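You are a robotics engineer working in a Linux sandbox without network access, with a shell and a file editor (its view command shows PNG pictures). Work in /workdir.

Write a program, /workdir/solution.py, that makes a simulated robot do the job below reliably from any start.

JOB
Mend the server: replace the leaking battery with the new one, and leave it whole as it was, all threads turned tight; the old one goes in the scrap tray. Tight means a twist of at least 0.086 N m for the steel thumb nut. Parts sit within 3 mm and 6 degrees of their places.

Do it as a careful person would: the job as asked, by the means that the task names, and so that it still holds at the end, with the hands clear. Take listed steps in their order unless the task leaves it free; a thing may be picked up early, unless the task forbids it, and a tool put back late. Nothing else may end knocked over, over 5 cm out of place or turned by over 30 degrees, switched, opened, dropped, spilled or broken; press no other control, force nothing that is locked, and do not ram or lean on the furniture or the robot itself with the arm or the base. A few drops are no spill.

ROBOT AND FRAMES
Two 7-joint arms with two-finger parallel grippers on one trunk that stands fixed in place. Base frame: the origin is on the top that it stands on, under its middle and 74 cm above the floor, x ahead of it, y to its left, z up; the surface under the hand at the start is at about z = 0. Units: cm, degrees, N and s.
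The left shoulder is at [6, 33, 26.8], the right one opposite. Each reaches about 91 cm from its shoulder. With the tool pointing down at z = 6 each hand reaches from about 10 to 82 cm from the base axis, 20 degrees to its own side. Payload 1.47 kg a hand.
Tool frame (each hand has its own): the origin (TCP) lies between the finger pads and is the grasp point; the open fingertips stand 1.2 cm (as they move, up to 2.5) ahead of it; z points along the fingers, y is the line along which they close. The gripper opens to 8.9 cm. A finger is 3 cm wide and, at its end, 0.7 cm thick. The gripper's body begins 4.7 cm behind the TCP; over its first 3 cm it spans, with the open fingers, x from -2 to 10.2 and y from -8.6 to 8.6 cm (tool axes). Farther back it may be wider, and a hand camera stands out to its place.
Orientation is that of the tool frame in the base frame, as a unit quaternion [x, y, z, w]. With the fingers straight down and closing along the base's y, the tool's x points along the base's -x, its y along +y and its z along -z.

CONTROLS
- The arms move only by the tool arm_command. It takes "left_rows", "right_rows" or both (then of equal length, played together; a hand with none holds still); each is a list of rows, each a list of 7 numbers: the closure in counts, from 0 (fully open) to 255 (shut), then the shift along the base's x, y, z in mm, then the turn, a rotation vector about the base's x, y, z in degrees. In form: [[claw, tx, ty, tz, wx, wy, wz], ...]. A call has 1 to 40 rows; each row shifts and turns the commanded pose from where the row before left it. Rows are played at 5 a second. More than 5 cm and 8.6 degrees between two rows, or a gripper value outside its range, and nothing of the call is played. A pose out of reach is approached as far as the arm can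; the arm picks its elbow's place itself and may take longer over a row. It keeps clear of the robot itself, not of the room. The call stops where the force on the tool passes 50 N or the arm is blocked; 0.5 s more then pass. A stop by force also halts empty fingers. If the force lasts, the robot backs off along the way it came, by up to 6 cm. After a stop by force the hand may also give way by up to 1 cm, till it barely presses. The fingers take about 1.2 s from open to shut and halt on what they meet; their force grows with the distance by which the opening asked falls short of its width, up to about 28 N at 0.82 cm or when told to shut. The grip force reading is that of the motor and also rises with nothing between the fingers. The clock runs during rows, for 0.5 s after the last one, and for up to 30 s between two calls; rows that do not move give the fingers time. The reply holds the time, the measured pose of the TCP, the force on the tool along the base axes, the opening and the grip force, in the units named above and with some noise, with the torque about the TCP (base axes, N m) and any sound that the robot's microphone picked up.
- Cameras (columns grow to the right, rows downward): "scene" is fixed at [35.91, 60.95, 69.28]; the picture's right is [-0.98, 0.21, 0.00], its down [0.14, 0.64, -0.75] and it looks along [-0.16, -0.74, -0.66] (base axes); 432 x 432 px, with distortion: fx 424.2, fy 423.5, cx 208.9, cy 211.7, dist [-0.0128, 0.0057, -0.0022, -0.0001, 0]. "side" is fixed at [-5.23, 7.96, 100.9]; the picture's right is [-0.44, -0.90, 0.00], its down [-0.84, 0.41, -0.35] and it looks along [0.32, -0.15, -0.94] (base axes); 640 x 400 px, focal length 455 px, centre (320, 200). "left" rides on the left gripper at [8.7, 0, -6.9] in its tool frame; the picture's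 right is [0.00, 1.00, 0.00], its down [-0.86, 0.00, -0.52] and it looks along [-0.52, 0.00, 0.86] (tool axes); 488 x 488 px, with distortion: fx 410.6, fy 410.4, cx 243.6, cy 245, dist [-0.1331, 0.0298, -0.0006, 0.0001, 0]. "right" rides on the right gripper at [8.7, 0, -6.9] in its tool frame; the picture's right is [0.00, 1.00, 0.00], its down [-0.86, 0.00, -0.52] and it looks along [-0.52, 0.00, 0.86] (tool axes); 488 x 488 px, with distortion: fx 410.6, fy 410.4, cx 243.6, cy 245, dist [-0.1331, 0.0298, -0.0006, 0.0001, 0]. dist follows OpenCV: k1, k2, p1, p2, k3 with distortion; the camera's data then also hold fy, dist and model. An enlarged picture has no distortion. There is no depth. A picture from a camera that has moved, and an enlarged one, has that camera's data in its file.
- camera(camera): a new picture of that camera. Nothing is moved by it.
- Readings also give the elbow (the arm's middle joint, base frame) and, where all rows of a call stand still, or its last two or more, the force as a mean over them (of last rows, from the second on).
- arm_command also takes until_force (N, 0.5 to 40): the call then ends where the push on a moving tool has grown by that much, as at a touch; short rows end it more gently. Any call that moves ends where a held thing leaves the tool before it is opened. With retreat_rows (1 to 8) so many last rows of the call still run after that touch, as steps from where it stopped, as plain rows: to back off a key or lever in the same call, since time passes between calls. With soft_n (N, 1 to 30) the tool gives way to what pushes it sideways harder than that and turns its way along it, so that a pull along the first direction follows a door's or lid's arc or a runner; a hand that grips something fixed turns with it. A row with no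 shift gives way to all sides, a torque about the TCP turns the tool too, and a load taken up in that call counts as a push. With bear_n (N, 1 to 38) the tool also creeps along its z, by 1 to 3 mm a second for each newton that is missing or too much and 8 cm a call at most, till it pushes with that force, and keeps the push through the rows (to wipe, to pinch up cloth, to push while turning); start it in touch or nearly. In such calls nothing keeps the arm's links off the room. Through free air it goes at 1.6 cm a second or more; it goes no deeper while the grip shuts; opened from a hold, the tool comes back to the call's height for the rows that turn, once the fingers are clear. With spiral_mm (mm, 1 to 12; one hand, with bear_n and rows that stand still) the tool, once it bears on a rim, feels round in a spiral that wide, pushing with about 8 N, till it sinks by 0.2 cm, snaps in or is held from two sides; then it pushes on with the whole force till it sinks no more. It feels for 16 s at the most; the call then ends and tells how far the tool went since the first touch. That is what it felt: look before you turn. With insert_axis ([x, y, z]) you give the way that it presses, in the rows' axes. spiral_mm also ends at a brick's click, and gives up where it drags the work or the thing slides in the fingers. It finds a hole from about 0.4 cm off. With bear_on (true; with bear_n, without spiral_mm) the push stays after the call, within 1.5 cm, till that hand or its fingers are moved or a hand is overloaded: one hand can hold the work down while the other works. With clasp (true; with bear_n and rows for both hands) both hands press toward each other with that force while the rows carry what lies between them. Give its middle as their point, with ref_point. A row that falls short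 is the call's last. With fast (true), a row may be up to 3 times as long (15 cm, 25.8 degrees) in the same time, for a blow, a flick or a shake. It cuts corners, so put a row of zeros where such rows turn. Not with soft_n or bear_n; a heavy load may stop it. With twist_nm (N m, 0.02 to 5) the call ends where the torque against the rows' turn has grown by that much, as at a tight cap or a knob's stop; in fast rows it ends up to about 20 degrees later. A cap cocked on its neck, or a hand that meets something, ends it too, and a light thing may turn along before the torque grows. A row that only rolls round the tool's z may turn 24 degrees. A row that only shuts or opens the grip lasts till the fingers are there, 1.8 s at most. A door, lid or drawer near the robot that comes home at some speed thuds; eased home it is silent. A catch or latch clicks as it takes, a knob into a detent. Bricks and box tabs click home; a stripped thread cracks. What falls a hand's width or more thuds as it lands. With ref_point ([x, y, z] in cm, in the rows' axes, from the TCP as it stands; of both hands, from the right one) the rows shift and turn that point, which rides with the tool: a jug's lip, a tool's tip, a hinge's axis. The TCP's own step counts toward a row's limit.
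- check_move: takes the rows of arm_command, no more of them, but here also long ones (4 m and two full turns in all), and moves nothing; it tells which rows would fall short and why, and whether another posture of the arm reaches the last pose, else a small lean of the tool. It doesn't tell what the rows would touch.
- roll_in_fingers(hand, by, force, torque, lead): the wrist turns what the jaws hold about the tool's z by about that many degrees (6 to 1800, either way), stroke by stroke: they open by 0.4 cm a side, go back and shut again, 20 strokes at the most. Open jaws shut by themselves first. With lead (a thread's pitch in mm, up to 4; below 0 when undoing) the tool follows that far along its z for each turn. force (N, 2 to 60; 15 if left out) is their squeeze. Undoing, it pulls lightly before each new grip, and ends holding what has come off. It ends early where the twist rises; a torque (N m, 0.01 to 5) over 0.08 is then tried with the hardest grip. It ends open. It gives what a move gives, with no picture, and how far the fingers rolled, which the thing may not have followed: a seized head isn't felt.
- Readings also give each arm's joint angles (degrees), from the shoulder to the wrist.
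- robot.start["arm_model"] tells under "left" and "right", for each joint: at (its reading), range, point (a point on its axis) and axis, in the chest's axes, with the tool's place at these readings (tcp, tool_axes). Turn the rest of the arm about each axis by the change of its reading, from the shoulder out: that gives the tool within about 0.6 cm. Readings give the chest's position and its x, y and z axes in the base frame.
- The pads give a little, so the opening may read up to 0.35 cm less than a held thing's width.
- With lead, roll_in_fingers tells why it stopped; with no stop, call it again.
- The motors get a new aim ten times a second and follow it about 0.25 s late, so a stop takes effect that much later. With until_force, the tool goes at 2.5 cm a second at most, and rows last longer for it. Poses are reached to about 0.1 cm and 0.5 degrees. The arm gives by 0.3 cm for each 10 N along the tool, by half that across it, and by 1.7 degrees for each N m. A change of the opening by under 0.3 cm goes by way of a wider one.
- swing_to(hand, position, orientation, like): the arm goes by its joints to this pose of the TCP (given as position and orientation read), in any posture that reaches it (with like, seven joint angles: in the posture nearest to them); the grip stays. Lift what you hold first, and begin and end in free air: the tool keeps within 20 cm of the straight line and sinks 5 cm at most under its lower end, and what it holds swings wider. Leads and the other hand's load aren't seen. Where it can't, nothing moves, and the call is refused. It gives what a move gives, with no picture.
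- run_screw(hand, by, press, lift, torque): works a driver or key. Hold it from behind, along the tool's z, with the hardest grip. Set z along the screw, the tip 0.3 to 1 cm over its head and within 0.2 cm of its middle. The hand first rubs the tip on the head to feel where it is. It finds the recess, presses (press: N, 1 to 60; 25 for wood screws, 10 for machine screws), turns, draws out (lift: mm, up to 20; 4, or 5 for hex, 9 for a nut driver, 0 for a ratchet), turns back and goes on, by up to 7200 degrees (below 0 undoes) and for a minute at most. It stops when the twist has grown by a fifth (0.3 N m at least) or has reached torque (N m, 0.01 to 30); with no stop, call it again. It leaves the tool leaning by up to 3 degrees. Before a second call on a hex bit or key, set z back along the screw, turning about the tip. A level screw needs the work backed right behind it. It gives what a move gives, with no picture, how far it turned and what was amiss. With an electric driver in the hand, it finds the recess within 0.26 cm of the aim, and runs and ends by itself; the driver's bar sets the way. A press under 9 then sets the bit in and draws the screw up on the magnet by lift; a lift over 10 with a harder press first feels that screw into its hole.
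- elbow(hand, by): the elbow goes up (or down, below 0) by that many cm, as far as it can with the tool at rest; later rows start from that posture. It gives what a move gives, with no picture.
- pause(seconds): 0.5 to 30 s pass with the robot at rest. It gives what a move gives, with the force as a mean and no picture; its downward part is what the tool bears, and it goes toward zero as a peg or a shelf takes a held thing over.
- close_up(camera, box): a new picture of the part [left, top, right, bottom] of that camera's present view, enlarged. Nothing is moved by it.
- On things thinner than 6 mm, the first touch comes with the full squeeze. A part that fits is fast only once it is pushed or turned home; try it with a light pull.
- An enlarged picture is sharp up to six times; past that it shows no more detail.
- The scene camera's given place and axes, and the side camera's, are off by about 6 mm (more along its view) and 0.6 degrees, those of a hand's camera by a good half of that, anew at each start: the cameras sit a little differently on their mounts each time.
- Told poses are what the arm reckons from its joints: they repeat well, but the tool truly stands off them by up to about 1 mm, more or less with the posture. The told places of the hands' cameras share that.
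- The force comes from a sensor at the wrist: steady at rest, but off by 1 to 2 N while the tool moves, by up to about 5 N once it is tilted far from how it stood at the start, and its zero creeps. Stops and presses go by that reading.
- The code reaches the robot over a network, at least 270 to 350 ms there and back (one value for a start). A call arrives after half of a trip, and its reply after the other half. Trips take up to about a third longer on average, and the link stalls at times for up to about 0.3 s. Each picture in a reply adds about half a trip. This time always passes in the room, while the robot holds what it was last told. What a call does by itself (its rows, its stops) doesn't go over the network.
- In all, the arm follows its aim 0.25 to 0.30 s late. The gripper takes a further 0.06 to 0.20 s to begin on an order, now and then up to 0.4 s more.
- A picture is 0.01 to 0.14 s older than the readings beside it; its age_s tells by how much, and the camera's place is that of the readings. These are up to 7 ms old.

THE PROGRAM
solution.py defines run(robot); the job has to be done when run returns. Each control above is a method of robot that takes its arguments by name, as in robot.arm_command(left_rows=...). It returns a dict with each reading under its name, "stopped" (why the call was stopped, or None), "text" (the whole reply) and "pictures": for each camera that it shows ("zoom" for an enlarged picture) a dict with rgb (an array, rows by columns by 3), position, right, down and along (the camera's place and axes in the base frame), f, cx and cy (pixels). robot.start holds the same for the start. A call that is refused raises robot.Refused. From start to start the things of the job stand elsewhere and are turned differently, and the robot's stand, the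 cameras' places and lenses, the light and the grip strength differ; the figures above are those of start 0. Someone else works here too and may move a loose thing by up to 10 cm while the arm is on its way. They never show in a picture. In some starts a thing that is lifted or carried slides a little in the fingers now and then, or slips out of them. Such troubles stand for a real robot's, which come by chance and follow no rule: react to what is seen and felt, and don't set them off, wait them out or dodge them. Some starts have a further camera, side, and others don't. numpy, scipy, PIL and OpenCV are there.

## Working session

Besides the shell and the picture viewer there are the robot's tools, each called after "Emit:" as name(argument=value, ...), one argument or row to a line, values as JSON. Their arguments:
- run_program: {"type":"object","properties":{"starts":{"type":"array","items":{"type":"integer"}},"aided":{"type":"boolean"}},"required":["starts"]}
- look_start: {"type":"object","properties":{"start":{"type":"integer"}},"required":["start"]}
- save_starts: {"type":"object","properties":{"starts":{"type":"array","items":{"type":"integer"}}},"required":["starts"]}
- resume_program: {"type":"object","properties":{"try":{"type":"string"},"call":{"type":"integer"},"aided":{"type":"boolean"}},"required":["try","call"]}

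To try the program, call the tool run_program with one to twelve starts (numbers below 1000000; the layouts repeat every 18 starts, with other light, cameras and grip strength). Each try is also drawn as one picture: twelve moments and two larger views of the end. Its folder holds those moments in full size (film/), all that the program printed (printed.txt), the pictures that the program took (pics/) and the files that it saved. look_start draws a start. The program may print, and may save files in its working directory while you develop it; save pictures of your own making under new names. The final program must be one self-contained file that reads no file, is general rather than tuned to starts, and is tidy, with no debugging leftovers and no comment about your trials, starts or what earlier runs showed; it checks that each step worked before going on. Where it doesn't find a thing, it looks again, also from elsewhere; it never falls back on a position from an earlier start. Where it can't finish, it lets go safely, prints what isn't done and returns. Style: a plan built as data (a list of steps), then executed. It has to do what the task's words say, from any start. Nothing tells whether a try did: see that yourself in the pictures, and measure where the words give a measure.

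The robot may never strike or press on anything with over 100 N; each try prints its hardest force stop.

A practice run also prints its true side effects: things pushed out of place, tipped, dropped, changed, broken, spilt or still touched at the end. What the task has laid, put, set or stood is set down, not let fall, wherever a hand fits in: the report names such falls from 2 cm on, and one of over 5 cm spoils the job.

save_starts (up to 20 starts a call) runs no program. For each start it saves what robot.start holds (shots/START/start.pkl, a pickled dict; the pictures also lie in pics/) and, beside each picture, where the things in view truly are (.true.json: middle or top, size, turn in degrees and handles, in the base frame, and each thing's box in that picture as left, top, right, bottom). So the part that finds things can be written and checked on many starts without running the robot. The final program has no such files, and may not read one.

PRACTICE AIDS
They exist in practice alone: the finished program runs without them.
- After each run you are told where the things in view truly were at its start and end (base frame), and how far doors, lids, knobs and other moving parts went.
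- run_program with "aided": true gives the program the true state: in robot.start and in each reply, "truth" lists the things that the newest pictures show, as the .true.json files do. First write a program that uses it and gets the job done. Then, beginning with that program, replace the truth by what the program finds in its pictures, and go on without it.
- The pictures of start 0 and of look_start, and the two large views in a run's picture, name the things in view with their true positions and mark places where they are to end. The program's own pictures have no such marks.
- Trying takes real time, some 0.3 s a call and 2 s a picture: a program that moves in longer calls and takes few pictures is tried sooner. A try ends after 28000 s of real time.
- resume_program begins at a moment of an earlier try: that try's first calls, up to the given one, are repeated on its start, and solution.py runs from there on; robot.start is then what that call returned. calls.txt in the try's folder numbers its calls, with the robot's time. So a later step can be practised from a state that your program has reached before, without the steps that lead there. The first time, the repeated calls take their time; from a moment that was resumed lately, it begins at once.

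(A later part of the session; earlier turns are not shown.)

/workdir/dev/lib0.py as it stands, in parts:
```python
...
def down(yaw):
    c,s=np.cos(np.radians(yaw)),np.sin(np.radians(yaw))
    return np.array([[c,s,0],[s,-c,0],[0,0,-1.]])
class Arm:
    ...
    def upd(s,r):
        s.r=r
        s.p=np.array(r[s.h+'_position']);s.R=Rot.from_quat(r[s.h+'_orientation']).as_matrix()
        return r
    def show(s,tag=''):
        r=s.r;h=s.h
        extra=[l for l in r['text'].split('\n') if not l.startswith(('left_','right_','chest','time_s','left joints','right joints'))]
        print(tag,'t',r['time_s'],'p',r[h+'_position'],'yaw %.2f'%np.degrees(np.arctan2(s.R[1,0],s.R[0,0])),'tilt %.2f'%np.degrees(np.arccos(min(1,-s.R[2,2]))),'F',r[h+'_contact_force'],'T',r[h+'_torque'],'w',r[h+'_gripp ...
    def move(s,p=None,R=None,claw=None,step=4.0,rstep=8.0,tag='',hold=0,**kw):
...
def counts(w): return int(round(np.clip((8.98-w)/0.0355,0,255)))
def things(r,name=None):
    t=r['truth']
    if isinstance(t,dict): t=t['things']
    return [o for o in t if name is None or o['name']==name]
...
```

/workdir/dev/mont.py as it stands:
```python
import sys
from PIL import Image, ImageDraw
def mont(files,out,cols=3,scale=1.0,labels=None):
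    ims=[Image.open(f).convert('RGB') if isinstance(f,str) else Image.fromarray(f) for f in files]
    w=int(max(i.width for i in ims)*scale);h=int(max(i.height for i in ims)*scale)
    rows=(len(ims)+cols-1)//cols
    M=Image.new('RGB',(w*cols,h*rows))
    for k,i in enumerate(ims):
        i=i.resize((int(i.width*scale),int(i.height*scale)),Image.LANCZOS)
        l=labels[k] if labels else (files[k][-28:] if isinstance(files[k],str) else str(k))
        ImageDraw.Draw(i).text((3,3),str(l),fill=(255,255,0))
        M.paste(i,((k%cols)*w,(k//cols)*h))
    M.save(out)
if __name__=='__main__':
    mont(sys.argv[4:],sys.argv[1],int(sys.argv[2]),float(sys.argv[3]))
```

```bash
cd /workdir; d=$(ls -d runs/* | tail -1); cut -c1-420 $d/printed.txt;  python3 dev/mont.py view/a.png 3 0.8 $(ls $d/pics/*.png | grep -v 000_)
```

```text
mv [20. 60. 40.] t 2.7 p [19.96, 60.1, 40.04] yaw -119.84 tilt 0.11 F [-0.4, -0.4, 0.2] T [0.05, -0.06, 0.0] w 8.88 0.0 q [24, -59, -40, 113, -37, 114, -136]  
mv [25. -5. 20.] t 5.8 p [25.03, -5.04, 20.06] yaw 93.89 tilt 0.16 F [0.1, -0.2, -0.2] T [0.03, 0.02, 0.0] w 8.88 0.3 q [29, -26, 24, 145, 12, 60, -48]  
mv [ 27.  -10.    3.5] t 9.0 p [27.01, -9.91, 3.53] yaw 94.13 tilt 0.16 F [0.1, -0.3, -0.2] T [0.04, 0.02, 0.0] w 8.88 0.1 q [24, -5, 25, 161, 6, 24, -50]  
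rel t 15.1 p [27.06, -9.92, 1.27] yaw 94.13 tilt 0.00 F [-0.2, 0.0, 0.5] T [0.03, -0.04, 0.0] w 8.88 0.2 q [23, 1, 25, 161, -1, 18, -46] stopped in row 26 (right hand): the force on the tool changed by as much as was asked; the commanded pose now lies on the row's line, as far along as the tool got ["stopped in row 26 (right hand): the force on the tool changed by as much as was asked; the commanded pose now lies on 
pause t 16.4 p [27.06, -9.92, 1.27] yaw 94.13 tilt 0.16 F [-0.1, -0.4, 0.0] T [0.05, -0.03, -0.01] w 8.88 0.3 q [23, 1, 25, 161, -1, 18, -46]  
rel t 18.0 p [27.1, -9.96, 2.3] yaw 94.13 tilt 0.16 F [0.2, 0.1, 0.1] T [-0.02, 0.03, 0.0] w 8.88 0.0 q [23, -2, 25, 161, 3, 21, -48]  
mv [ 27.  -10.    3.5] t 20.5 p [26.97, -10.0, 3.51] yaw 94.13 tilt 0.16 F [0.0, -0.1, -0.1] T [0.01, 0.0, 0.0] w 5.6 0.1 q [24, -5, 25, 161, 6, 24, -51]  
rel t 24.1 p [26.95, -10.03, 2.24] yaw 94.13 tilt 0.16 F [0.2, -0.2, -0.1] T [0.03, 0.02, 0.0] w 5.6 0.0 q [23, -2, 25, 161, 3, 21, -48] stopped in row 14 (right hand): the force on the tool changed by as much as was asked; the commanded pose now lies on the row's line, as far along as the tool got ["stopped in row 14 (right hand): the force on the tool changed by as much as was asked; the commanded pose now lies on 
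pause t 25.5 p [26.96, -10.02, 2.24] yaw 94.13 tilt 0.16 F [0.2, -0.2, 0.0] T [0.02, 0.03, 0.0] w 5.6 0.1 q [23, -2, 25, 161, 3, 21, -48]  
rel t 27.1 p [26.96, -10.0, 3.2] yaw 94.13 tilt 0.16 F [0.2, -0.1, 0.2] T [0.03, 0.02, 0.0] w 5.6 0.1 q [24, -5, 25, 161, 5, 23, -50]  
mv [ 27.  -10.    3.5] t 29.6 p [27.07, -9.99, 3.53] yaw 94.13 tilt 0.16 F [0.0, -0.1, -0.2] T [0.02, 0.0, 0.0] w 2.08 0.0 q [24, -5, 25, 161, 6, 24, -51]  
rel t 32.6 p [27.06, -9.96, 2.57] yaw 94.13 tilt 0.16 F [0.0, -0.4, 0.1] T [0.05, 0.0, 0.0] w 2.08 0.1 q [23, -3, 25, 161, 3, 22, -49] stopped in row 11 (right hand): the force on the tool changed by as much as was asked; the commanded pose now lies on the row's line, as far along as the tool got ["stopped in row 11 (right hand): the force on the tool changed by as much as was asked; the commanded pose now lies on th
pause t 33.9 p [27.06, -9.96, 2.57] yaw 94.13 tilt 0.16 F [-0.1, -0.2, 0.3] T [0.01, -0.01, 0.0] w 2.08 0.0 q [23, -3, 25, 161, 3, 22, -49]  
rel t 35.6 p [27.04, -9.99, 3.56] yaw 94.13 tilt 0.16 F [0.0, -0.2, -0.1] T [0.03, 0.0, 0.0] w 2.08 0.1 q [24, -6, 25, 161, 6, 24, -51]  
mv [ 16.  -10.    3.5] t 38.4 p [15.99, -10.07, 3.45] yaw 94.13 tilt 0.16 F [-0.2, 0.1, 0.0] T [-0.01, -0.03, -0.01] w 2.08 0.2 q [41, -19, 32, 172, 24, 26, -43]  
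rel t 41.6 p [15.98, -10.02, 2.55] yaw 94.13 tilt 0.16 F [0.1, 0.3, 0.5] T [0.0, 0.02, 0.0] w 2.08 0.0 q [40, -16, 33, 172, 23, 22, -43] stopped in row 12 (right hand): the force on the tool changed by as much as was asked; the commanded pose now lies on the row's line, as far along as the tool got ["stopped in row 12 (right hand): the force on the tool changed by as much as was asked; the commanded pose now lies on 
pause t 42.9 p [15.98, -10.02, 2.55] yaw 94.13 tilt 0.16 F [0.0, 0.1, 0.6] T [0.02, 0.0, 0.0] w 2.08 0.0 q [40, -16, 33, 172, 23, 22, -43]  
rel t 44.5 p [15.95, -10.06, 3.58] yaw 94.13 tilt 0.16 F [0.4, 0.1, 0.1] T [-0.02, 0.05, 0.0] w 2.08 0.0 q [42, -19, 32, 172, 24, 26, -43]  
mv [20. -5. 15.] t 46.2 p [19.98, -5.08, 15.04] yaw 94.13 tilt 0.16 F [0.2, 0.2, 0.1] T [-0.03, 0.02, 0.0] w 3.2 0.1 q [37, -28, 27, 154, 16, 52, -43]  
mv [24.5 21.2 15. ] t 48.6 p [24.43, 21.19, 15.0] yaw 93.97 tilt 0.11 F [-0.2, 0.2, 0.3] T [-0.02, -0.04, 0.0] w 3.2 0.0 q [43, 28, 34, 98, -18, 59, -11]  
mv [24.5  21.2  10.55] t 50.8 p [24.4, 21.18, 10.55] yaw 93.97 tilt 0.16 F [0.1, -0.1, 0.1] T [0.01, 0.01, 0.0] w 3.2 0.0 q [44, 31, 32, 101, -20, 54, -10]  
grip 255 t 52.5 p [24.49, 21.17, 10.56] yaw 93.89 tilt 0.26 F [2.6, 0.6, 0.2] T [-0.01, -0.02, -0.01] w 2.2 28.0 q [44, 31, 32, 101, -20, 54, -10]  
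pause t 53.8 p [24.49, 21.17, 10.56] yaw 93.89 tilt 0.26 F [2.6, 0.8, 0.0] T [-0.03, -0.01, 0.0] w 2.2 27.8 q [44, 31, 32, 101, -20, 54, -10]  
roll {'by': -720, 'lead': -1.0, 'force': 28, 'torque': 0.4} t 117.2 p [24.45, 21.2, 10.69] yaw 93.73 tilt 0.67 F [0.1, 0.3, 0.0] T [-0.04, 0.02, 0.0] w 3.27 0.1 q [47, 30, 28, 100, -18, 54, -11]  ['fingers rolled: -720.0', 'strokes: 6']
160.9102222919464
[{'name': 'steel thumb nut', 'centre': [24.4, 21.2, 8.7], 'size': [2.1, 2.2, 1.3], 'yaw': -86.0, 'tilt': 0, 'foot_top_z': [8.0, 9.3]}, {'name': 'steel thumb nut', 'centre': [25.2, 10.2, 8.5], 'size': [2.1, 2.2, 1.3], 'yaw': -86.0, 'tilt': 0, 'foot_top_z': [7.8, 9.1]}] [{'name': 'server base', 'centre': [24.8, 15.7, 4.4], 'size': [13.2, 6.4, 8.7], 'yaw': -86.0, 'tilt': 0, 'foot_top_z': [0.0, 8.7]}]
roll {'by': -720, 'lead': -1.0, 'force': 28, 'torque': 0.4} t 183.3 p [24.46, 21.25, 10.88] yaw 93.89 tilt 0.51 F [0.1, 0.4, 0.1] T [-0.07, 0.01, 0.0] w 3.27 0.0 q [48, 30, 27, 100, -16, 54, -12]  ['fingers rolled: -720.0', 'strokes: 6']
271.7472586631775
[{'name': 'steel thumb nut', 'centre': [24.4, 21.2, 8.8], 'size': [2.1, 2.2, 1.3], 'yaw': -86.0, 'tilt': 0, 'foot_top_z': [8.2, 9.5]}, {'name': 'steel thumb nut', 'centre': [25.2, 10.2, 8.5], 'size': [2.1, 2.2, 1.3], 'yaw': -86.0, 'tilt': 0, 'foot_top_z': [7.8, 9.1]}] [{'name': 'server base', 'centre': [24.8, 15.7, 4.4], 'size': [13.2, 6.4, 8.7], 'yaw': -86.0, 'tilt': 0, 'foot_top_z': [0.0, 8.7]}]
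roll {'by': -720, 'lead': -1.0, 'force': 28, 'torque': 0.4} t 248.0 p [24.47, 21.18, 11.12] yaw 93.66 tilt 1.28 F [0.3, 0.2, 0.4] T [-0.04, 0.04, 0.01] w 3.27 0.0 q [48, 30, 27, 99, -16, 56, -12]  ['fingers rolled: -720.0', 'strokes: 6']
383.1156687736511
[{'name': 'steel thumb nut', 'centre': [24.4, 21.2, 9.0], 'size': [2.1, 2.2, 1.3], 'yaw': -86.0, 'tilt': 0, 'foot_top_z': [8.3, 9.6]}, {'name': 'steel thumb nut', 'centre': [25.2, 10.2, 8.5], 'size': [2.1, 2.2, 1.3], 'yaw': -86.0, 'tilt': 0, 'foot_top_z': [7.8, 9.1]}] [{'name': 'server base', 'centre': [24.8, 15.7, 4.4], 'size': [13.2, 6.4, 8.7], 'yaw': -86.0, 'tilt': 0, 'foot_top_z': [0.0, 8.7]}]
roll {'by': -720, 'lead': -1.0, 'force': 28, 'torque': 0.4} t 257.3 p [24.49, 21.26, 11.64] yaw -105.93 tilt 1.31 F [0.3, 0.2, -0.2] T [-0.04, 0.05, 0.0] w 2.2 28.0 q [27, 42, 56, 97, -37, 64, -160] it has come off its thread and is still held ['fingers rolled: -160.0', 'strokes: 2', 'stopped: it has come off its thread and is still held']
404.6597213745117
[{'name': 'steel thumb nut', 'centre': [24.4, 21.1, 9.5], 'size': [2.1, 2.2, 1.3], 'yaw': 74.0, 'tilt': 3, 'foot_top_z': [8.8, 10.2]}, {'name': 'steel thumb nut', 'centre': [25.2, 10.2, 8.5], 'size': [2.1, 2.2, 1.3], 'yaw': -86.0, 'tilt': 0, 'foot_top_z': [7.8, 9.1]}] [{'name': 'server base', 'centre': [24.8, 15.7, 4.4], 'size': [13.2, 6.4, 8.7], 'yaw': -86.0, 'tilt': 0, 'foot_top_z': [0.0, 8.7]}]
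```

```bash
cd /workdir; python3 - <<'E'
s=open('dev/lib0.py').read()
s=s.replace("r['stopped'] or '',extra or '')","(r['stopped'] or '')[:100],[e for e in extra if not e.startswith('stopped')] or '')")
open('dev/lib0.py','w').write(s)
E
cat > dev/e3.py <<'E'
def short(r,names):
    print('   truth',[(o['name'][-6:],o['centre'],o['yaw'],o['tilt']) for o in things(r) if o['name'] in names])
def run(robot):
    t0=time.time(); print('wall',t0)
    L=Arm(robot,'left');A=Arm(robot,'right')
    nuts=[np.array(o['centre']) for o in things(robot.start,'steel thumb nut')]
    base=things(robot.start,'server cover')[0]
    c=np.array(base['centre'])
    L.move([20,60,40],down(-120))
    n=nuts[0]
    head=np.degrees(np.arctan2(n[1]+33,n[0]-6))
    A.move([n[0],n[1],20],down(head),claw=counts(3.2))
    A.move([n[0],n[1],15],down(head-144))
    A.move([n[0],n[1],10.6],step=1,hold=1)
    op=counts(3.0)
    def call(rows,tag,**kw):
        A.upd(robot.arm_command(right_rows=rows,**kw));A.show(tag)
    for i in range(2):
        call([[255,0,0,0,0,0,0]],'shut')
        call([[255,0,0,0,0,0,24]]*6,'turn')
        call([[255,0,0,0,0,0,24]]*6,'turn')
        call([[255,0,0,1.3,0,0,0]]+[[255,0,0,0,0,0,0]]*3,'pull')
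        call([[255,0,0,-0.66,0,0,0]]+[[op,0,0,0,0,0,0]]+[[op,0,0,0,0,0,-24]]*12,'back')
    r=robot.camera(camera='right'); short(r,('steel thumb nut','server cover'))
    print('wall',time.time(),time.time()-t0)
E
cat dev/lib0.py dev/e3.py > solution.py
```

```text
(no output)
```

Emit:
run_program(
  starts=[14,0,3,6],
  aided=true,
)

```text
start 14: the program ran to its end; ended at 36 s after 15 calls; force stops 0; side effects: none; picture: runs/006_start14/film.png
truly, at the start (base frame, cm): server base middle [24.8, 15.7, 4.4], turned -86.0 degrees; new battery middle [34.3, -1.2, 1.0], turned 92.0 degrees; main board middle [24.8, 15.7, 4.9], turned -86.0 degrees; server cover middle [24.8, 15.7, 5.7], turned -86.0 degrees; steel thumb nut middle [24.5, 21.2, 8.5], turned -86.0 degrees; steel thumb nut middle [25.2, 10.2, 8.5], turned -86.0 degrees; scrap tray top [24.1, -24.8, 0.3], turned -27.0 degrees; server leaflet middle [51.0, 1.6, 13.3], turned -92.0 degrees; coffee mug middle [47.1, 47.0, 4.8], turned 168.0 degrees
truly, at the end (base frame, cm): server base middle [24.8, 15.7, 4.4], turned -87.0 degrees; new battery middle [34.3, -1.2, 1.0], turned 92.0 degrees; main board middle [24.8, 15.7, 4.9], turned -87.0 degrees; server cover middle [24.8, 15.7, 5.7], turned -87.0 degrees; steel thumb nut middle [24.5, 21.2, 8.6], turned 126.0 degrees; steel thumb nut middle [25.2, 10.2, 8.5], turned -87.0 degrees; scrap tray top [24.1, -24.8, 0.3], turned -27.0 degrees; server leaflet middle [51.0, 1.6, 13.3], turned -92.0 degrees; coffee mug middle [47.1, 47.0, 4.8], turned 168.0 degrees
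wall 1798024666.7474384
mv [20. 60. 40.] t 2.7 p [19.96, 60.1, 40.04] yaw -119.84 tilt 0.11 F [-0.4, -0.4, 0.2] T [0.05, -0.06, 0.0] w 8.88 0.0 q [24, -59, -40, 113, -37, 114, -136]  
mv [24.5 21.2 20. ] t 6.5 p [24.56, 21.2, 19.9] yaw 71.29 tilt 0.32 F [0.1, -0.1, -0.1] T [0.03, 0.01, 0.0] w 3.25 0.3 q [56, 22, 17, 94, -7, 65, 5]  
mv [24.5 21.2 15. ] t 11.1 p [24.56, 21.15, 15.03] yaw -72.75 tilt 0.11 F [0.0, -0.2, -0.2] T [0.03, 0.0, 0.0] w 3.25 0.0 q [73, 24, -2, 99, 1, 58, 143]  
mv [24.5 21.2 10.6] t 13.2 p [24.54, 21.16, 10.6] yaw -72.75 tilt 0.11 F [0.0, -0.1, -0.3] T [0.02, 0.0, 0.0] w 3.25 0.0 q [75, 27, -4, 101, 3, 52, 142]  
shut t 14.8 p [24.51, 21.17, 10.63] yaw -72.59 tilt 0.16 F [-0.7, -0.3, 0.1] T [0.0, 0.03, 0.04] w 2.12 27.4 q [75, 27, -4, 101, 3, 52, 142]  
turn t 16.9 p [24.52, 21.24, 10.65] yaw 71.61 tilt 0.36 F [-0.4, 2.3, -0.1] T [0.02, 0.0, 0.01] w 2.12 28.3 q [53, 29, 21, 101, -13, 52, 8]  
turn t 18.9 p [24.49, 21.19, 10.67] yaw -144.72 tilt 0.16 F [-2.4, -1.8, 0.7] T [0.09, -0.01, -0.02] w 2.12 27.9 q [32, 36, 47, 100, -31, 57, -124]  
pull t 20.6 p [24.5, 21.19, 10.67] yaw -144.72 tilt 0.26 F [-2.4, -1.0, -1.6] T [0.07, 0.08, 0.01] w 2.12 27.5 q [32, 37, 47, 100, -31, 57, -124]  
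back t 24.6 p [24.63, 21.18, 10.72] yaw -72.91 tilt 0.23 F [0.0, 0.1, -0.2] T [-0.02, 0.0, 0.0] w 3.0 0.1 q [73, 27, -3, 101, 2, 52, 143]  
shut t 26.2 p [24.53, 21.19, 10.71] yaw -72.75 tilt 0.11 F [-1.2, 0.2, -0.2] T [-0.04, 0.01, 0.01] w 2.08 28.0 q [73, 27, -3, 101, 2, 52, 143]  
turn t 28.2 p [24.52, 21.22, 10.74] yaw 71.20 tilt 0.26 F [-0.3, 0.3, 0.2] T [0.06, 0.01, 0.01] w 2.08 28.7 q [54, 28, 20, 101, -12, 53, 8]  
turn t 30.3 p [24.52, 21.2, 10.8] yaw -144.62 tilt 0.11 F [-0.6, -1.0, 2.8] T [0.01, 0.0, 0.01] w 2.08 27.5 q [32, 36, 47, 100, -31, 57, -125]  
pull t 31.9 p [24.52, 21.2, 10.8] yaw -144.83 tilt 0.11 F [-0.1, 0.2, 0.3] T [0.02, -0.01, 0.01] w 2.08 28.2 q [32, 36, 47, 100, -31, 57, -124]  
back t 35.8 p [24.6, 21.18, 10.86] yaw -73.01 tilt 0.11 F [-0.2, -0.1, 0.2] T [0.01, -0.02, -0.01] w 3.0 0.1 q [74, 27, -3, 101, 2, 52, 143]  
   truth [(' cover', [24.8, 15.7, 5.7], -87.0, 0), ('mb nut', [24.5, 21.2, 8.6], 126.0, 0), ('mb nut', [25.2, 10.2, 8.5], -87.0, 0)]
wall 1798024740.4394548 73.69201683998108

start 0: the program ran to its end; ended at 39 s after 15 calls; force stops 0; side effects: none; picture: runs/006_start0/film.png
truly, at the start (base frame, cm): server base middle [16.5, -2.4, 4.4], turned -122.0 degrees; new battery middle [34.8, -3.1, 1.0], turned 162.0 degrees; server cover middle [16.5, -2.4, 5.7], turned -122.0 degrees; steel thumb nut middle [19.4, 2.3, 8.5], turned -122.0 degrees; steel thumb nut middle [13.6, -7.1, 8.5], turned -122.0 degrees; scrap tray top [27.4, -28.9, 0.3], turned -9.0 degrees; scrap tray middle [27.4, -28.9, 1.5], turned -9.0 degrees; server leaflet middle [60.4, 0.4, 13.3], turned -95.0 degrees
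truly, at the end (base frame, cm): server base middle [16.5, -2.4, 4.4], turned -122.0 degrees; new battery middle [34.8, -3.1, 1.0], turned 162.0 degrees; server cover middle [16.5, -2.4, 5.7], turned -122.0 degrees; steel thumb nut middle [19.4, 2.3, 8.6], turned 88.0 degrees; steel thumb nut middle [13.6, -7.1, 8.5], turned -122.0 degrees; scrap tray top [27.4, -28.9, 0.3], turned -9.0 degrees; scrap tray middle [27.4, -28.9, 1.5], turned -9.0 degrees; server leaflet middle [60.4, 0.4, 13.3], turned -95.0 degrees
wall 1798024667.7954605
mv [20. 60. 40.] t 3.8 p [19.99, 60.14, 39.96] yaw -120.00 tilt 0.11 F [-0.1, -0.5, -0.2] T [0.07, 0.0, -0.01] w 8.88 0.0 q [18, -55, -40, 114, -34, 110, -141]  
mv [19.4  2.3 20. ] t 7.5 p [19.36, 2.29, 19.86] yaw 68.97 tilt 0.11 F [-0.2, -0.3, -0.3] T [0.05, -0.03, 0.01] w 3.15 0.1 q [55, -16, 14, 138, 5, 58, -4]  
mv [19.4  2.3 15. ] t 12.2 p [19.41, 2.32, 14.98] yaw -75.05 tilt 0.11 F [-0.3, 0.0, 0.1] T [-0.01, -0.05, 0.01] w 3.15 0.0 q [37, -13, 32, 143, 9, 49, 137]  
mv [19.4  2.3 10.6] t 14.3 p [19.34, 2.33, 10.59] yaw -74.73 tilt 0.11 F [-0.1, 0.1, 0.1] T [-0.02, -0.02, 0.01] w 3.15 0.1 q [36, -7, 34, 146, 6, 40, 140]  
shut t 16.1 p [19.36, 2.34, 10.61] yaw -74.73 tilt 0.11 F [0.7, 0.3, 0.3] T [0.04, -0.02, 0.01] w 2.16 27.5 q [36, -7, 34, 146, 6, 40, 139]  
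turn t 18.2 p [19.36, 2.31, 10.64] yaw 69.38 tilt 0.00 F [0.1, 0.2, 0.1] T [0.01, -0.02, 0.01] w 2.12 27.8 q [46, -7, 24, 146, 4, 40, -3]  
turn t 20.3 p [19.39, 2.33, 10.65] yaw -146.54 tilt 0.16 F [-0.3, -1.7, 3.5] T [0.0, -0.02, 0.01] w 2.12 28.4 q [54, -6, 15, 146, 3, 40, -146]  
pull t 22.1 p [19.39, 2.32, 10.65] yaw -146.76 tilt 0.16 F [0.7, 0.8, -2.8] T [0.05, -0.01, 0.03] w 2.12 27.7 q [54, -6, 15, 146, 3, 40, -146]  
back t 26.3 p [19.44, 2.31, 10.6] yaw -74.79 tilt 0.26 F [-0.2, -0.3, 0.1] T [0.03, -0.03, 0.01] w 3.04 0.1 q [31, -8, 38, 146, 8, 40, 138]  
shut t 27.9 p [19.39, 2.32, 10.6] yaw -74.47 tilt 0.23 F [-2.1, 0.0, 0.2] T [-0.01, 0.01, 0.02] w 2.08 27.7 q [31, -8, 38, 146, 8, 40, 138]  
turn t 30.1 p [19.38, 2.33, 10.63] yaw 69.32 tilt 0.11 F [-0.1, -0.2, 0.5] T [0.0, 0.0, 0.02] w 2.08 28.1 q [42, -7, 27, 146, 5, 40, -4]  
turn t 32.3 p [19.39, 2.32, 10.66] yaw -146.76 tilt 0.16 F [0.1, -0.4, 0.3] T [0.03, 0.0, 0.0] w 2.08 27.5 q [52, -6, 17, 146, 3, 40, -146]  
pull t 34.0 p [19.39, 2.32, 10.66] yaw -146.76 tilt 0.16 F [0.4, 0.8, -2.9] T [0.03, -0.01, 0.02] w 2.08 27.7 q [52, -6, 18, 146, 3, 40, -146]  
back t 38.4 p [19.42, 2.33, 10.72] yaw -74.79 tilt 0.16 F [0.0, 0.1, 0.3] T [-0.01, -0.01, 0.01] w 3.0 0.0 q [34, -8, 35, 146, 7, 40, 139]  
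   truth [(' cover', [16.5, -2.4, 5.7], -122.0, 0), ('mb nut', [19.4, 2.3, 8.6], 88.0, 0), ('mb nut', [13.6, -7.1, 8.5], -122.0, 0)]
wall 1798024742.5480149 74.75255465507507

start 3: the program ran to its end; ended at 37 s after 15 calls; force stops 0; side effects: none; picture: runs/006_start3/film.png
truly, at the start (base frame, cm): server base middle [31.1, 16.3, 4.4], turned -110.0 degrees; new battery middle [29.2, 1.0, 1.0], turned -53.0 degrees; main board middle [31.1, 16.3, 4.9], turned -110.0 degrees; server cover middle [31.1, 16.3, 5.7], turned -110.0 degrees; steel thumb nut middle [33.0, 21.5, 8.5], turned -110.0 degrees; steel thumb nut middle [29.3, 11.1, 8.5], turned -110.0 degrees; leaking battery middle [31.1, 16.3, 2.0], turned -110.0 degrees; scrap tray top [24.9, -24.7, 0.3], turned 21.0 degrees; server leaflet middle [62.5, -0.3, 13.3], turned -91.0 degrees; coffee mug middle [47.1, 47.0, 4.8], turned 168.0 degrees; scrap tray middle [24.9, -24.7, 1.5], turned 21.0 degrees
truly, at the end (base frame, cm): server base middle [31.1, 16.3, 4.4], turned -109.0 degrees; new battery middle [29.2, 1.0, 1.0], turned -53.0 degrees; main board middle [31.1, 16.3, 4.9], turned -109.0 degrees; server cover middle [31.1, 16.3, 5.7], turned -109.0 degrees; steel thumb nut middle [32.9, 21.5, 8.6], turned 109.0 degrees; steel thumb nut middle [29.3, 11.1, 8.5], turned -109.0 degrees; leaking battery middle [31.1, 16.3, 2.0], turned -109.0 degrees; scrap tray top [24.9, -24.7, 0.3], turned 21.0 degrees; coffee mug middle [47.1, 47.0, 4.8], turned 168.0 degrees; server leaflet middle [62.5, -0.3, 13.3], turned -91.0 degrees
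wall 1798024667.6556723
mv [20. 60. 40.] t 3.3 p [19.99, 59.97, 40.07] yaw -120.00 tilt 0.32 F [0.0, 0.2, -0.1] T [-0.03, 0.0, 0.0] w 8.88 0.1 q [30, -63, -40, 112, -40, 118, -132]  
mv [33.  21.5 20. ] t 7.2 p [32.98, 21.52, 20.01] yaw 63.18 tilt 0.00 F [0.3, -0.4, 0.5] T [0.06, 0.05, 0.0] w 3.2 0.1 q [55, 29, 11, 83, -6, 69, 4]  
mv [33.  21.5 15. ] t 11.9 p [32.96, 21.56, 14.99] yaw -80.51 tilt 0.23 F [0.1, -0.3, -0.5] T [0.04, 0.01, 0.0] w 3.2 0.0 q [74, 31, -13, 88, 8, 62, 139]  
mv [33.  21.5 10.6] t 14.0 p [32.96, 21.5, 10.58] yaw -80.34 tilt 0.26 F [0.0, -0.1, -0.1] T [0.01, 0.0, -0.01] w 3.2 0.0 q [73, 34, -12, 91, 8, 56, 139]  
shut t 15.4 p [32.98, 21.51, 10.61] yaw -80.34 tilt 0.16 F [0.5, 0.1, -0.1] T [0.06, -0.04, 0.0] w 2.16 23.8 q [74, 34, -12, 91, 8, 56, 139]  
turn t 17.5 p [32.96, 21.41, 10.62] yaw 63.76 tilt 0.41 F [0.1, -4.0, 1.0] T [-0.03, 0.02, -0.01] w 2.16 24.3 q [52, 35, 15, 90, -10, 57, 6]  
turn t 19.6 p [33.01, 21.49, 10.65] yaw -152.34 tilt 0.23 F [1.3, -2.2, 1.6] T [-0.08, 0.0, 0.01] w 2.16 23.4 q [33, 40, 40, 90, -29, 60, -127]  
pull t 21.2 p [33.0, 21.49, 10.65] yaw -152.46 tilt 0.23 F [2.6, -0.6, -1.6] T [-0.07, -0.06, 0.0] w 2.16 24.4 q [34, 40, 39, 90, -29, 60, -127]  
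back t 25.3 p [32.97, 21.5, 10.63] yaw -80.51 tilt 0.26 F [0.2, 0.1, -0.2] T [-0.02, 0.02, -0.01] w 3.0 0.0 q [73, 34, -11, 91, 7, 56, 140]  
shut t 27.0 p [32.89, 21.53, 10.67] yaw -80.35 tilt 0.46 F [-1.5, -0.2, -0.1] T [-0.02, 0.07, -0.01] w 2.16 23.8 q [72, 34, -11, 91, 8, 56, 139]  
turn t 29.1 p [32.87, 21.48, 10.7] yaw 63.91 tilt 0.41 F [-1.7, -2.3, 0.5] T [0.0, 0.16, -0.01] w 2.16 24.1 q [53, 34, 14, 90, -10, 57, 6]  
turn t 31.2 p [32.93, 21.51, 10.74] yaw -152.23 tilt 0.23 F [-1.3, -0.8, 2.3] T [-0.01, 0.07, 0.01] w 2.16 23.3 q [33, 41, 40, 90, -29, 60, -127]  
pull t 32.9 p [32.93, 21.51, 10.74] yaw -152.46 tilt 0.11 F [0.1, 1.1, -2.1] T [-0.03, 0.01, 0.0] w 2.16 23.6 q [33, 41, 40, 90, -29, 60, -127]  
back t 36.8 p [32.9, 21.56, 10.78] yaw -80.51 tilt 0.26 F [0.2, -0.7, 0.3] T [0.11, 0.04, 0.0] w 3.08 0.1 q [74, 34, -12, 91, 8, 56, 139]  
   truth [(' cover', [31.1, 16.3, 5.7], -109.0, 0), ('mb nut', [32.9, 21.5, 8.6], 109.0, 0), ('mb nut', [29.3, 11.1, 8.5], -109.0, 0)]
wall 1798024738.675556 71.01988410949707

start 6: the program ran to its end; ended at 38 s after 15 calls; force stops 0; side effects: none; picture: runs/006_start6/film.png
truly, at the start (base frame, cm): server base middle [31.3, 13.9, 4.4], turned -50.0 degrees; new battery middle [12.0, 6.1, 1.0], turned -144.0 degrees; server cover middle [31.3, 13.9, 5.7], turned -50.0 degrees; steel thumb nut middle [27.8, 18.1, 8.5], turned -50.0 degrees; steel thumb nut middle [34.9, 9.8, 8.5], turned -50.0 degrees; scrap tray top [22.0, -24.1, 0.3], turned -26.0 degrees; server leaflet middle [52.5, 3.2, 13.3], turned -84.0 degrees; scrap tray middle [22.0, -24.1, 1.5], turned -26.0 degrees
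truly, at the end (base frame, cm): server base middle [31.3, 13.9, 4.4], turned -50.0 degrees; new battery middle [12.0, 6.1, 1.0], turned -144.0 degrees; server cover middle [31.3, 13.9, 5.7], turned -50.0 degrees; steel thumb nut middle [27.8, 18.1, 8.6], turned 158.0 degrees; steel thumb nut middle [34.9, 9.8, 8.5], turned -50.0 degrees; scrap tray top [22.0, -24.1, 0.3], turned -26.0 degrees; server leaflet middle [52.5, 3.2, 13.3], turned -84.0 degrees; coffee mug middle [47.0, 47.0, 4.8], turned 168.0 degrees; scrap tray middle [22.0, -24.1, 1.5], turned -26.0 degrees
wall 1798024666.0205357
mv [20. 60. 40.] t 3.6 p [20.03, 59.87, 39.98] yaw -120.25 tilt 0.26 F [0.1, -0.1, -0.1] T [0.01, 0.02, 0.0] w 8.88 0.1 q [28, -62, -40, 113, -39, 116, -133]  
mv [27.8 18.1 20. ] t 7.5 p [27.82, 18.11, 20.01] yaw 67.00 tilt 0.23 F [0.2, -0.2, -0.1] T [0.03, 0.03, 0.0] w 3.21 0.0 q [51, 18, 18, 99, -7, 64, 4]  
mv [27.8 18.1 15. ] t 12.2 p [27.81, 18.12, 15.04] yaw -77.18 tilt 0.11 F [0.2, -0.2, 0.1] T [0.03, 0.03, 0.0] w 3.21 0.2 q [67, 21, 0, 103, 0, 56, 144]  
mv [27.8 18.1 10.6] t 14.2 p [27.81, 18.11, 10.69] yaw -77.02 tilt 0.11 F [0.3, 0.0, 0.1] T [0.0, 0.05, 0.0] w 3.21 0.1 q [67, 24, 0, 106, 0, 50, 144]  
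shut t 15.9 p [27.78, 18.1, 10.71] yaw -77.02 tilt 0.11 F [-0.6, -0.5, 0.6] T [0.02, 0.06, 0.02] w 2.16 27.7 q [67, 24, 0, 106, 0, 50, 144]  
turn t 18.0 p [27.77, 18.21, 10.74] yaw 67.16 tilt 0.16 F [-0.2, -0.6, 2.5] T [0.0, 0.05, 0.01] w 2.13 28.3 q [47, 26, 22, 105, -13, 51, 8]  
turn t 20.1 p [27.73, 18.07, 10.74] yaw -149.15 tilt 0.23 F [-1.3, -3.6, 3.6] T [-0.04, -0.01, 0.0] w 2.13 28.2 q [26, 33, 48, 105, -30, 55, -124]  
pull t 21.8 p [27.73, 18.07, 10.74] yaw -148.90 tilt 0.36 F [-0.9, -2.9, 1.5] T [0.05, 0.05, 0.01] w 2.13 27.7 q [25, 34, 48, 105, -30, 55, -125]  
back t 25.9 p [27.85, 18.13, 10.75] yaw -77.66 tilt 0.00 F [0.3, -0.4, 0.2] T [0.04, 0.01, -0.01] w 3.05 0.1 q [68, 24, -1, 106, 0, 50, 144]  
shut t 27.6 p [27.77, 18.13, 10.72] yaw -77.34 tilt 0.00 F [0.0, 0.4, 0.1] T [0.02, 0.04, 0.01] w 2.13 28.2 q [68, 24, -1, 106, 0, 50, 144]  
turn t 29.7 p [27.79, 18.19, 10.76] yaw 67.00 tilt 0.11 F [0.1, 0.3, 0.4] T [0.02, 0.02, 0.01] w 2.08 27.8 q [46, 26, 23, 106, -13, 51, 9]  
turn t 31.8 p [27.73, 18.11, 10.78] yaw -149.04 tilt 0.16 F [-0.9, -0.2, 0.0] T [0.05, 0.02, 0.01] w 2.08 27.5 q [26, 33, 48, 105, -30, 55, -125]  
pull t 33.5 p [27.73, 18.11, 10.78] yaw -149.15 tilt 0.16 F [0.1, 0.7, -2.8] T [0.03, 0.02, 0.01] w 2.08 27.8 q [26, 33, 48, 105, -29, 55, -125]  
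back t 37.5 p [27.77, 18.12, 10.81] yaw -77.41 tilt 0.11 F [0.4, 0.1, 0.1] T [-0.02, 0.06, 0.0] w 3.0 0.0 q [68, 24, -1, 106, 1, 50, 144]  
   truth [(' cover', [31.3, 13.9, 5.7], -50.0, 0), ('mb nut', [27.8, 18.1, 8.6], 158.0, 0), ('mb nut', [34.9, 9.8, 8.5], -50.0, 0)]
wall 1798024743.7906299 77.77009463310242
```

```bash
cd /workdir; ls runs; grep wall runs/00[6-9]*/printed.txt; cat runs/006*/printed.txt
```

```text
002_start14
003_start14
004_start14
005_start14
006_start0
006_start14
006_start3
006_start6
runs/006_start0/printed.txt:wall 1798024667.7954605
runs/006_start0/printed.txt:wall 1798024742.5480149 74.75255465507507
runs/006_start14/printed.txt:wall 1798024666.7474384
runs/006_start14/printed.txt:wall 1798024740.4394548 73.69201683998108
runs/006_start3/printed.txt:wall 1798024667.6556723
runs/006_start3/printed.txt:wall 1798024738.675556 71.01988410949707
runs/006_start6/printed.txt:wall 1798024666.0205357
runs/006_start6/printed.txt:wall 1798024743.7906299 77.77009463310242
wall 1798024667.7954605
mv [20. 60. 40.] t 3.8 p [19.99, 60.14, 39.96] yaw -120.00 tilt 0.11 F [-0.1, -0.5, -0.2] T [0.07, 0.0, -0.01] w 8.88 0.0 q [18, -55, -40, 114, -34, 110, -141]  
mv [19.4  2.3 20. ] t 7.5 p [19.36, 2.29, 19.86] yaw 68.97 tilt 0.11 F [-0.2, -0.3, -0.3] T [0.05, -0.03, 0.01] w 3.15 0.1 q [55, -16, 14, 138, 5, 58, -4]  
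mv [19.4  2.3 15. ] t 12.2 p [19.41, 2.32, 14.98] yaw -75.05 tilt 0.11 F [-0.3, 0.0, 0.1] T [-0.01, -0.05, 0.01] w 3.15 0.0 q [37, -13, 32, 143, 9, 49, 137]  
mv [19.4  2.3 10.6] t 14.3 p [19.34, 2.33, 10.59] yaw -74.73 tilt 0.11 F [-0.1, 0.1, 0.1] T [-0.02, -0.02, 0.01] w 3.15 0.1 q [36, -7, 34, 146, 6, 40, 140]  
shut t 16.1 p [19.36, 2.34, 10.61] yaw -74.73 tilt 0.11 F [0.7, 0.3, 0.3] T [0.04, -0.02, 0.01] w 2.16 27.5 q [36, -7, 34, 146, 6, 40, 139]  
turn t 18.2 p [19.36, 2.31, 10.64] yaw 69.38 tilt 0.00 F [0.1, 0.2, 0.1] T [0.01, -0.02, 0.01] w 2.12 27.8 q [46, -7, 24, 146, 4, 40, -3]  
turn t 20.3 p [19.39, 2.33, 10.65] yaw -146.54 tilt 0.16 F [-0.3, -1.7, 3.5] T [0.0, -0.02, 0.01] w 2.12 28.4 q [54, -6, 15, 146, 3, 40, -146]  
pull t 22.1 p [19.39, 2.32, 10.65] yaw -146.76 tilt 0.16 F [0.7, 0.8, -2.8] T [0.05, -0.01, 0.03] w 2.12 27.7 q [54, -6, 15, 146, 3, 40, -146]  
back t 26.3 p [19.44, 2.31, 10.6] yaw -74.79 tilt 0.26 F [-0.2, -0.3, 0.1] T [0.03, -0.03, 0.01] w 3.04 0.1 q [31, -8, 38, 146, 8, 40, 138]  
shut t 27.9 p [19.39, 2.32, 10.6] yaw -74.47 tilt 0.23 F [-2.1, 0.0, 0.2] T [-0.01, 0.01, 0.02] w 2.08 27.7 q [31, -8, 38, 146, 8, 40, 138]  
turn t 30.1 p [19.38, 2.33, 10.63] yaw 69.32 tilt 0.11 F [-0.1, -0.2, 0.5] T [0.0, 0.0, 0.02] w 2.08 28.1 q [42, -7, 27, 146, 5, 40, -4]  
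turn t 32.3 p [19.39, 2.32, 10.66] yaw -146.76 tilt 0.16 F [0.1, -0.4, 0.3] T [0.03, 0.0, 0.0] w 2.08 27.5 q [52, -6, 17, 146, 3, 40, -146]  
pull t 34.0 p [19.39, 2.32, 10.66] yaw -146.76 tilt 0.16 F [0.4, 0.8, -2.9] T [0.03, -0.01, 0.02] w 2.08 27.7 q [52, -6, 18, 146, 3, 40, -146]  
back t 38.4 p [19.42, 2.33, 10.72] yaw -74.79 tilt 0.16 F [0.0, 0.1, 0.3] T [-0.01, -0.01, 0.01] w 3.0 0.0 q [34, -8, 35, 146, 7, 40, 139]  
   truth [(' cover', [16.5, -2.4, 5.7], -122.0, 0), ('mb nut', [19.4, 2.3, 8.6], 88.0, 0), ('mb nut', [13.6, -7.1, 8.5], -122.0, 0)]
wall 1798024742.5480149 74.75255465507507
wall 1798024666.7474384
mv [20. 60. 40.] t 2.7 p [19.96, 60.1, 40.04] yaw -119.84 tilt 0.11 F [-0.4, -0.4, 0.2] T [0.05, -0.06, 0.0] w 8.88 0.0 q [24, -59, -40, 113, -37, 114, -136]  
mv [24.5 21.2 20. ] t 6.5 p [24.56, 21.2, 19.9] yaw 71.29 tilt 0.32 F [0.1, -0.1, -0.1] T [0.03, 0.01, 0.0] w 3.25 0.3 q [56, 22, 17, 94, -7, 65, 5]  
mv [24.5 21.2 15. ] t 11.1 p [24.56, 21.15, 15.03] yaw -72.75 tilt 0.11 F [0.0, -0.2, -0.2] T [0.03, 0.0, 0.0] w 3.25 0.0 q [73, 24, -2, 99, 1, 58, 143]  
mv [24.5 21.2 10.6] t 13.2 p [24.54, 21.16, 10.6] yaw -72.75 tilt 0.11 F [0.0, -0.1, -0.3] T [0.02, 0.0, 0.0] w 3.25 0.0 q [75, 27, -4, 101, 3, 52, 142]  
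shut t 14.8 p [24.51, 21.17, 10.63] yaw -72.59 tilt 0.16 F [-0.7, -0.3, 0.1] T [0.0, 0.03, 0.04] w 2.12 27.4 q [75, 27, -4, 101, 3, 52, 142]  
turn t 16.9 p [24.52, 21.24, 10.65] yaw 71.61 tilt 0.36 F [-0.4, 2.3, -0.1] T [0.02, 0.0, 0.01] w 2.12 28.3 q [53, 29, 21, 101, -13, 52, 8]  
turn t 18.9 p [24.49, 21.19, 10.67] yaw -144.72 tilt 0.16 F [-2.4, -1.8, 0.7] T [0.09, -0.01, -0.02] w 2.12 27.9 q [32, 36, 47, 100, -31, 57, -124]  
pull t 20.6 p [24.5, 21.19, 10.67] yaw -144.72 tilt 0.26 F [-2.4, -1.0, -1.6] T [0.07, 0.08, 0.01] w 2.12 27.5 q [32, 37, 47, 100, -31, 57, -124]  
back t 24.6 p [24.63, 21.18, 10.72] yaw -72.91 tilt 0.23 F [0.0, 0.1, -0.2] T [-0.02, 0.0, 0.0] w 3.0 0.1 q [73, 27, -3, 101, 2, 52, 143]  
shut t 26.2 p [24.53, 21.19, 10.71] yaw -72.75 tilt 0.11 F [-1.2, 0.2, -0.2] T [-0.04, 0.01, 0.01] w 2.08 28.0 q [73, 27, -3, 101, 2, 52, 143]  
turn t 28.2 p [24.52, 21.22, 10.74] yaw 71.20 tilt 0.26 F [-0.3, 0.3, 0.2] T [0.06, 0.01, 0.01] w 2.08 28.7 q [54, 28, 20, 101, -12, 53, 8]  
turn t 30.3 p [24.52, 21.2, 10.8] yaw -144.62 tilt 0.11 F [-0.6, -1.0, 2.8] T [0.01, 0.0, 0.01] w 2.08 27.5 q [32, 36, 47, 100, -31, 57, -125]  
pull t 31.9 p [24.52, 21.2, 10.8] yaw -144.83 tilt 0.11 F [-0.1, 0.2, 0.3] T [0.02, -0.01, 0.01] w 2.08 28.2 q [32, 36, 47, 100, -31, 57, -124]  
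back t 35.8 p [24.6, 21.18, 10.86] yaw -73.01 tilt 0.11 F [-0.2, -0.1, 0.2] T [0.01, -0.02, -0.01] w 3.0 0.1 q [74, 27, -3, 101, 2, 52, 143]  
   truth [(' cover', [24.8, 15.7, 5.7], -87.0, 0), ('mb nut', [24.5, 21.2, 8.6], 126.0, 0), ('mb nut', [25.2, 10.2, 8.5], -87.0, 0)]
wall 1798024740.4394548 73.69201683998108
wall 1798024667.6556723
mv [20. 60. 40.] t 3.3 p [19.99, 59.97, 40.07] yaw -120.00 tilt 0.32 F [0.0, 0.2, -0.1] T [-0.03, 0.0, 0.0] w 8.88 0.1 q [30, -63, -40, 112, -40, 118, -132]  
mv [33.  21.5 20. ] t 7.2 p [32.98, 21.52, 20.01] yaw 63.18 tilt 0.00 F [0.3, -0.4, 0.5] T [0.06, 0.05, 0.0] w 3.2 0.1 q [55, 29, 11, 83, -6, 69, 4]  
mv [33.  21.5 15. ] t 11.9 p [32.96, 21.56, 14.99] yaw -80.51 tilt 0.23 F [0.1, -0.3, -0.5] T [0.04, 0.01, 0.0] w 3.2 0.0 q [74, 31, -13, 88, 8, 62, 139]  
mv [33.  21.5 10.6] t 14.0 p [32.96, 21.5, 10.58] yaw -80.34 tilt 0.26 F [0.0, -0.1, -0.1] T [0.01, 0.0, -0.01] w 3.2 0.0 q [73, 34, -12, 91, 8, 56, 139]  
shut t 15.4 p [32.98, 21.51, 10.61] yaw -80.34 tilt 0.16 F [0.5, 0.1, -0.1] T [0.06, -0.04, 0.0] w 2.16 23.8 q [74, 34, -12, 91, 8, 56, 139]  
turn t 17.5 p [32.96, 21.41, 10.62] yaw 63.76 tilt 0.41 F [0.1, -4.0, 1.0] T [-0.03, 0.02, -0.01] w 2.16 24.3 q [52, 35, 15, 90, -10, 57, 6]  
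turn t 19.6 p [33.01, 21.49, 10.65] yaw -152.34 tilt 0.23 F [1.3, -2.2, 1.6] T [-0.08, 0.0, 0.01] w 2.16 23.4 q [33, 40, 40, 90, -29, 60, -127]  
pull t 21.2 p [33.0, 21.49, 10.65] yaw -152.46 tilt 0.23 F [2.6, -0.6, -1.6] T [-0.07, -0.06, 0.0] w 2.16 24.4 q [34, 40, 39, 90, -29, 60, -127]  
back t 25.3 p [32.97, 21.5, 10.63] yaw -80.51 tilt 0.26 F [0.2, 0.1, -0.2] T [-0.02, 0.02, -0.01] w 3.0 0.0 q [73, 34, -11, 91, 7, 56, 140]  
shut t 27.0 p [32.89, 21.53, 10.67] yaw -80.35 tilt 0.46 F [-1.5, -0.2, -0.1] T [-0.02, 0.07, -0.01] w 2.16 23.8 q [72, 34, -11, 91, 8, 56, 139]  
turn t 29.1 p [32.87, 21.48, 10.7] yaw 63.91 tilt 0.41 F [-1.7, -2.3, 0.5] T [0.0, 0.16, -0.01] w 2.16 24.1 q [53, 34, 14, 90, -10, 57, 6]  
turn t 31.2 p [32.93, 21.51, 10.74] yaw -152.23 tilt 0.23 F [-1.3, -0.8, 2.3] T [-0.01, 0.07, 0.01] w 2.16 23.3 q [33, 41, 40, 90, -29, 60, -127]  
pull t 32.9 p [32.93, 21.51, 10.74] yaw -152.46 tilt 0.11 F [0.1, 1.1, -2.1] T [-0.03, 0.01, 0.0] w 2.16 23.6 q [33, 41, 40, 90, -29, 60, -127]  
back t 36.8 p [32.9, 21.56, 10.78] yaw -80.51 tilt 0.26 F [0.2, -0.7, 0.3] T [0.11, 0.04, 0.0] w 3.08 0.1 q [74, 34, -12, 91, 8, 56, 139]  
   truth [(' cover', [31.1, 16.3, 5.7], -109.0, 0), ('mb nut', [32.9, 21.5, 8.6], 109.0, 0), ('mb nut', [29.3, 11.1, 8.5], -109.0, 0)]
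wall 1798024738.675556 71.01988410949707
wall 1798024666.0205357
mv [20. 60. 40.] t 3.6 p [20.03, 59.87, 39.98] yaw -120.25 tilt 0.26 F [0.1, -0.1, -0.1] T [0.01, 0.02, 0.0] w 8.88 0.1 q [28, -62, -40, 113, -39, 116, -133]  
mv [27.8 18.1 20. ] t 7.5 p [27.82, 18.11, 20.01] yaw 67.00 tilt 0.23 F [0.2, -0.2, -0.1] T [0.03, 0.03, 0.0] w 3.21 0.0 q [51, 18, 18, 99, -7, 64, 4]  
mv [27.8 18.1 15. ] t 12.2 p [27.81, 18.12, 15.04] yaw -77.18 tilt 0.11 F [0.2, -0.2, 0.1] T [0.03, 0.03, 0.0] w 3.21 0.2 q [67, 21, 0, 103, 0, 56, 144]  
mv [27.8 18.1 10.6] t 14.2 p [27.81, 18.11, 10.69] yaw -77.02 tilt 0.11 F [0.3, 0.0, 0.1] T [0.0, 0.05, 0.0] w 3.21 0.1 q [67, 24, 0, 106, 0, 50, 144]  
shut t 15.9 p [27.78, 18.1, 10.71] yaw -77.02 tilt 0.11 F [-0.6, -0.5, 0.6] T [0.02, 0.06, 0.02] w 2.16 27.7 q [67, 24, 0, 106, 0, 50, 144]  
turn t 18.0 p [27.77, 18.21, 10.74] yaw 67.16 tilt 0.16 F [-0.2, -0.6, 2.5] T [0.0, 0.05, 0.01] w 2.13 28.3 q [47, 26, 22, 105, -13, 51, 8]  
turn t 20.1 p [27.73, 18.07, 10.74] yaw -149.15 tilt 0.23 F [-1.3, -3.6, 3.6] T [-0.04, -0.01, 0.0] w 2.13 28.2 q [26, 33, 48, 105, -30, 55, -124]  
pull t 21.8 p [27.73, 18.07, 10.74] yaw -148.90 tilt 0.36 F [-0.9, -2.9, 1.5] T [0.05, 0.05, 0.01] w 2.13 27.7 q [25, 34, 48, 105, -30, 55, -125]  
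back t 25.9 p [27.85, 18.13, 10.75] yaw -77.66 tilt 0.00 F [0.3, -0.4, 0.2] T [0.04, 0.01, -0.01] w 3.05 0.1 q [68, 24, -1, 106, 0, 50, 144]  
shut t 27.6 p [27.77, 18.13, 10.72] yaw -77.34 tilt 0.00 F [0.0, 0.4, 0.1] T [0.02, 0.04, 0.01] w 2.13 28.2 q [68, 24, -1, 106, 0, 50, 144]  
turn t 29.7 p [27.79, 18.19, 10.76] yaw 67.00 tilt 0.11 F [0.1, 0.3, 0.4] T [0.02, 0.02, 0.01] w 2.08 27.8 q [46, 26, 23, 106, -13, 51, 9]  
turn t 31.8 p [27.73, 18.11, 10.78] yaw -149.04 tilt 0.16 F [-0.9, -0.2, 0.0] T [0.05, 0.02, 0.01] w 2.08 27.5 q [26, 33, 48, 105, -30, 55, -125]  
pull t 33.5 p [27.73, 18.11, 10.78] yaw -149.15 tilt 0.16 F [0.1, 0.7, -2.8] T [0.03, 0.02, 0.01] w 2.08 27.8 q [26, 33, 48, 105, -29, 55, -125]  
back t 37.5 p [27.77, 18.12, 10.81] yaw -77.41 tilt 0.11 F [0.4, 0.1, 0.1] T [-0.02, 0.06, 0.0] w 3.0 0.0 q [68, 24, -1, 106, 1, 50, 144]  
   truth [(' cover', [31.3, 13.9, 5.7], -50.0, 0), ('mb nut', [27.8, 18.1, 8.6], 158.0, 0), ('mb nut', [34.9, 9.8, 8.5], -50.0, 0)]
wall 1798024743.7906299 77.77009463310242
```

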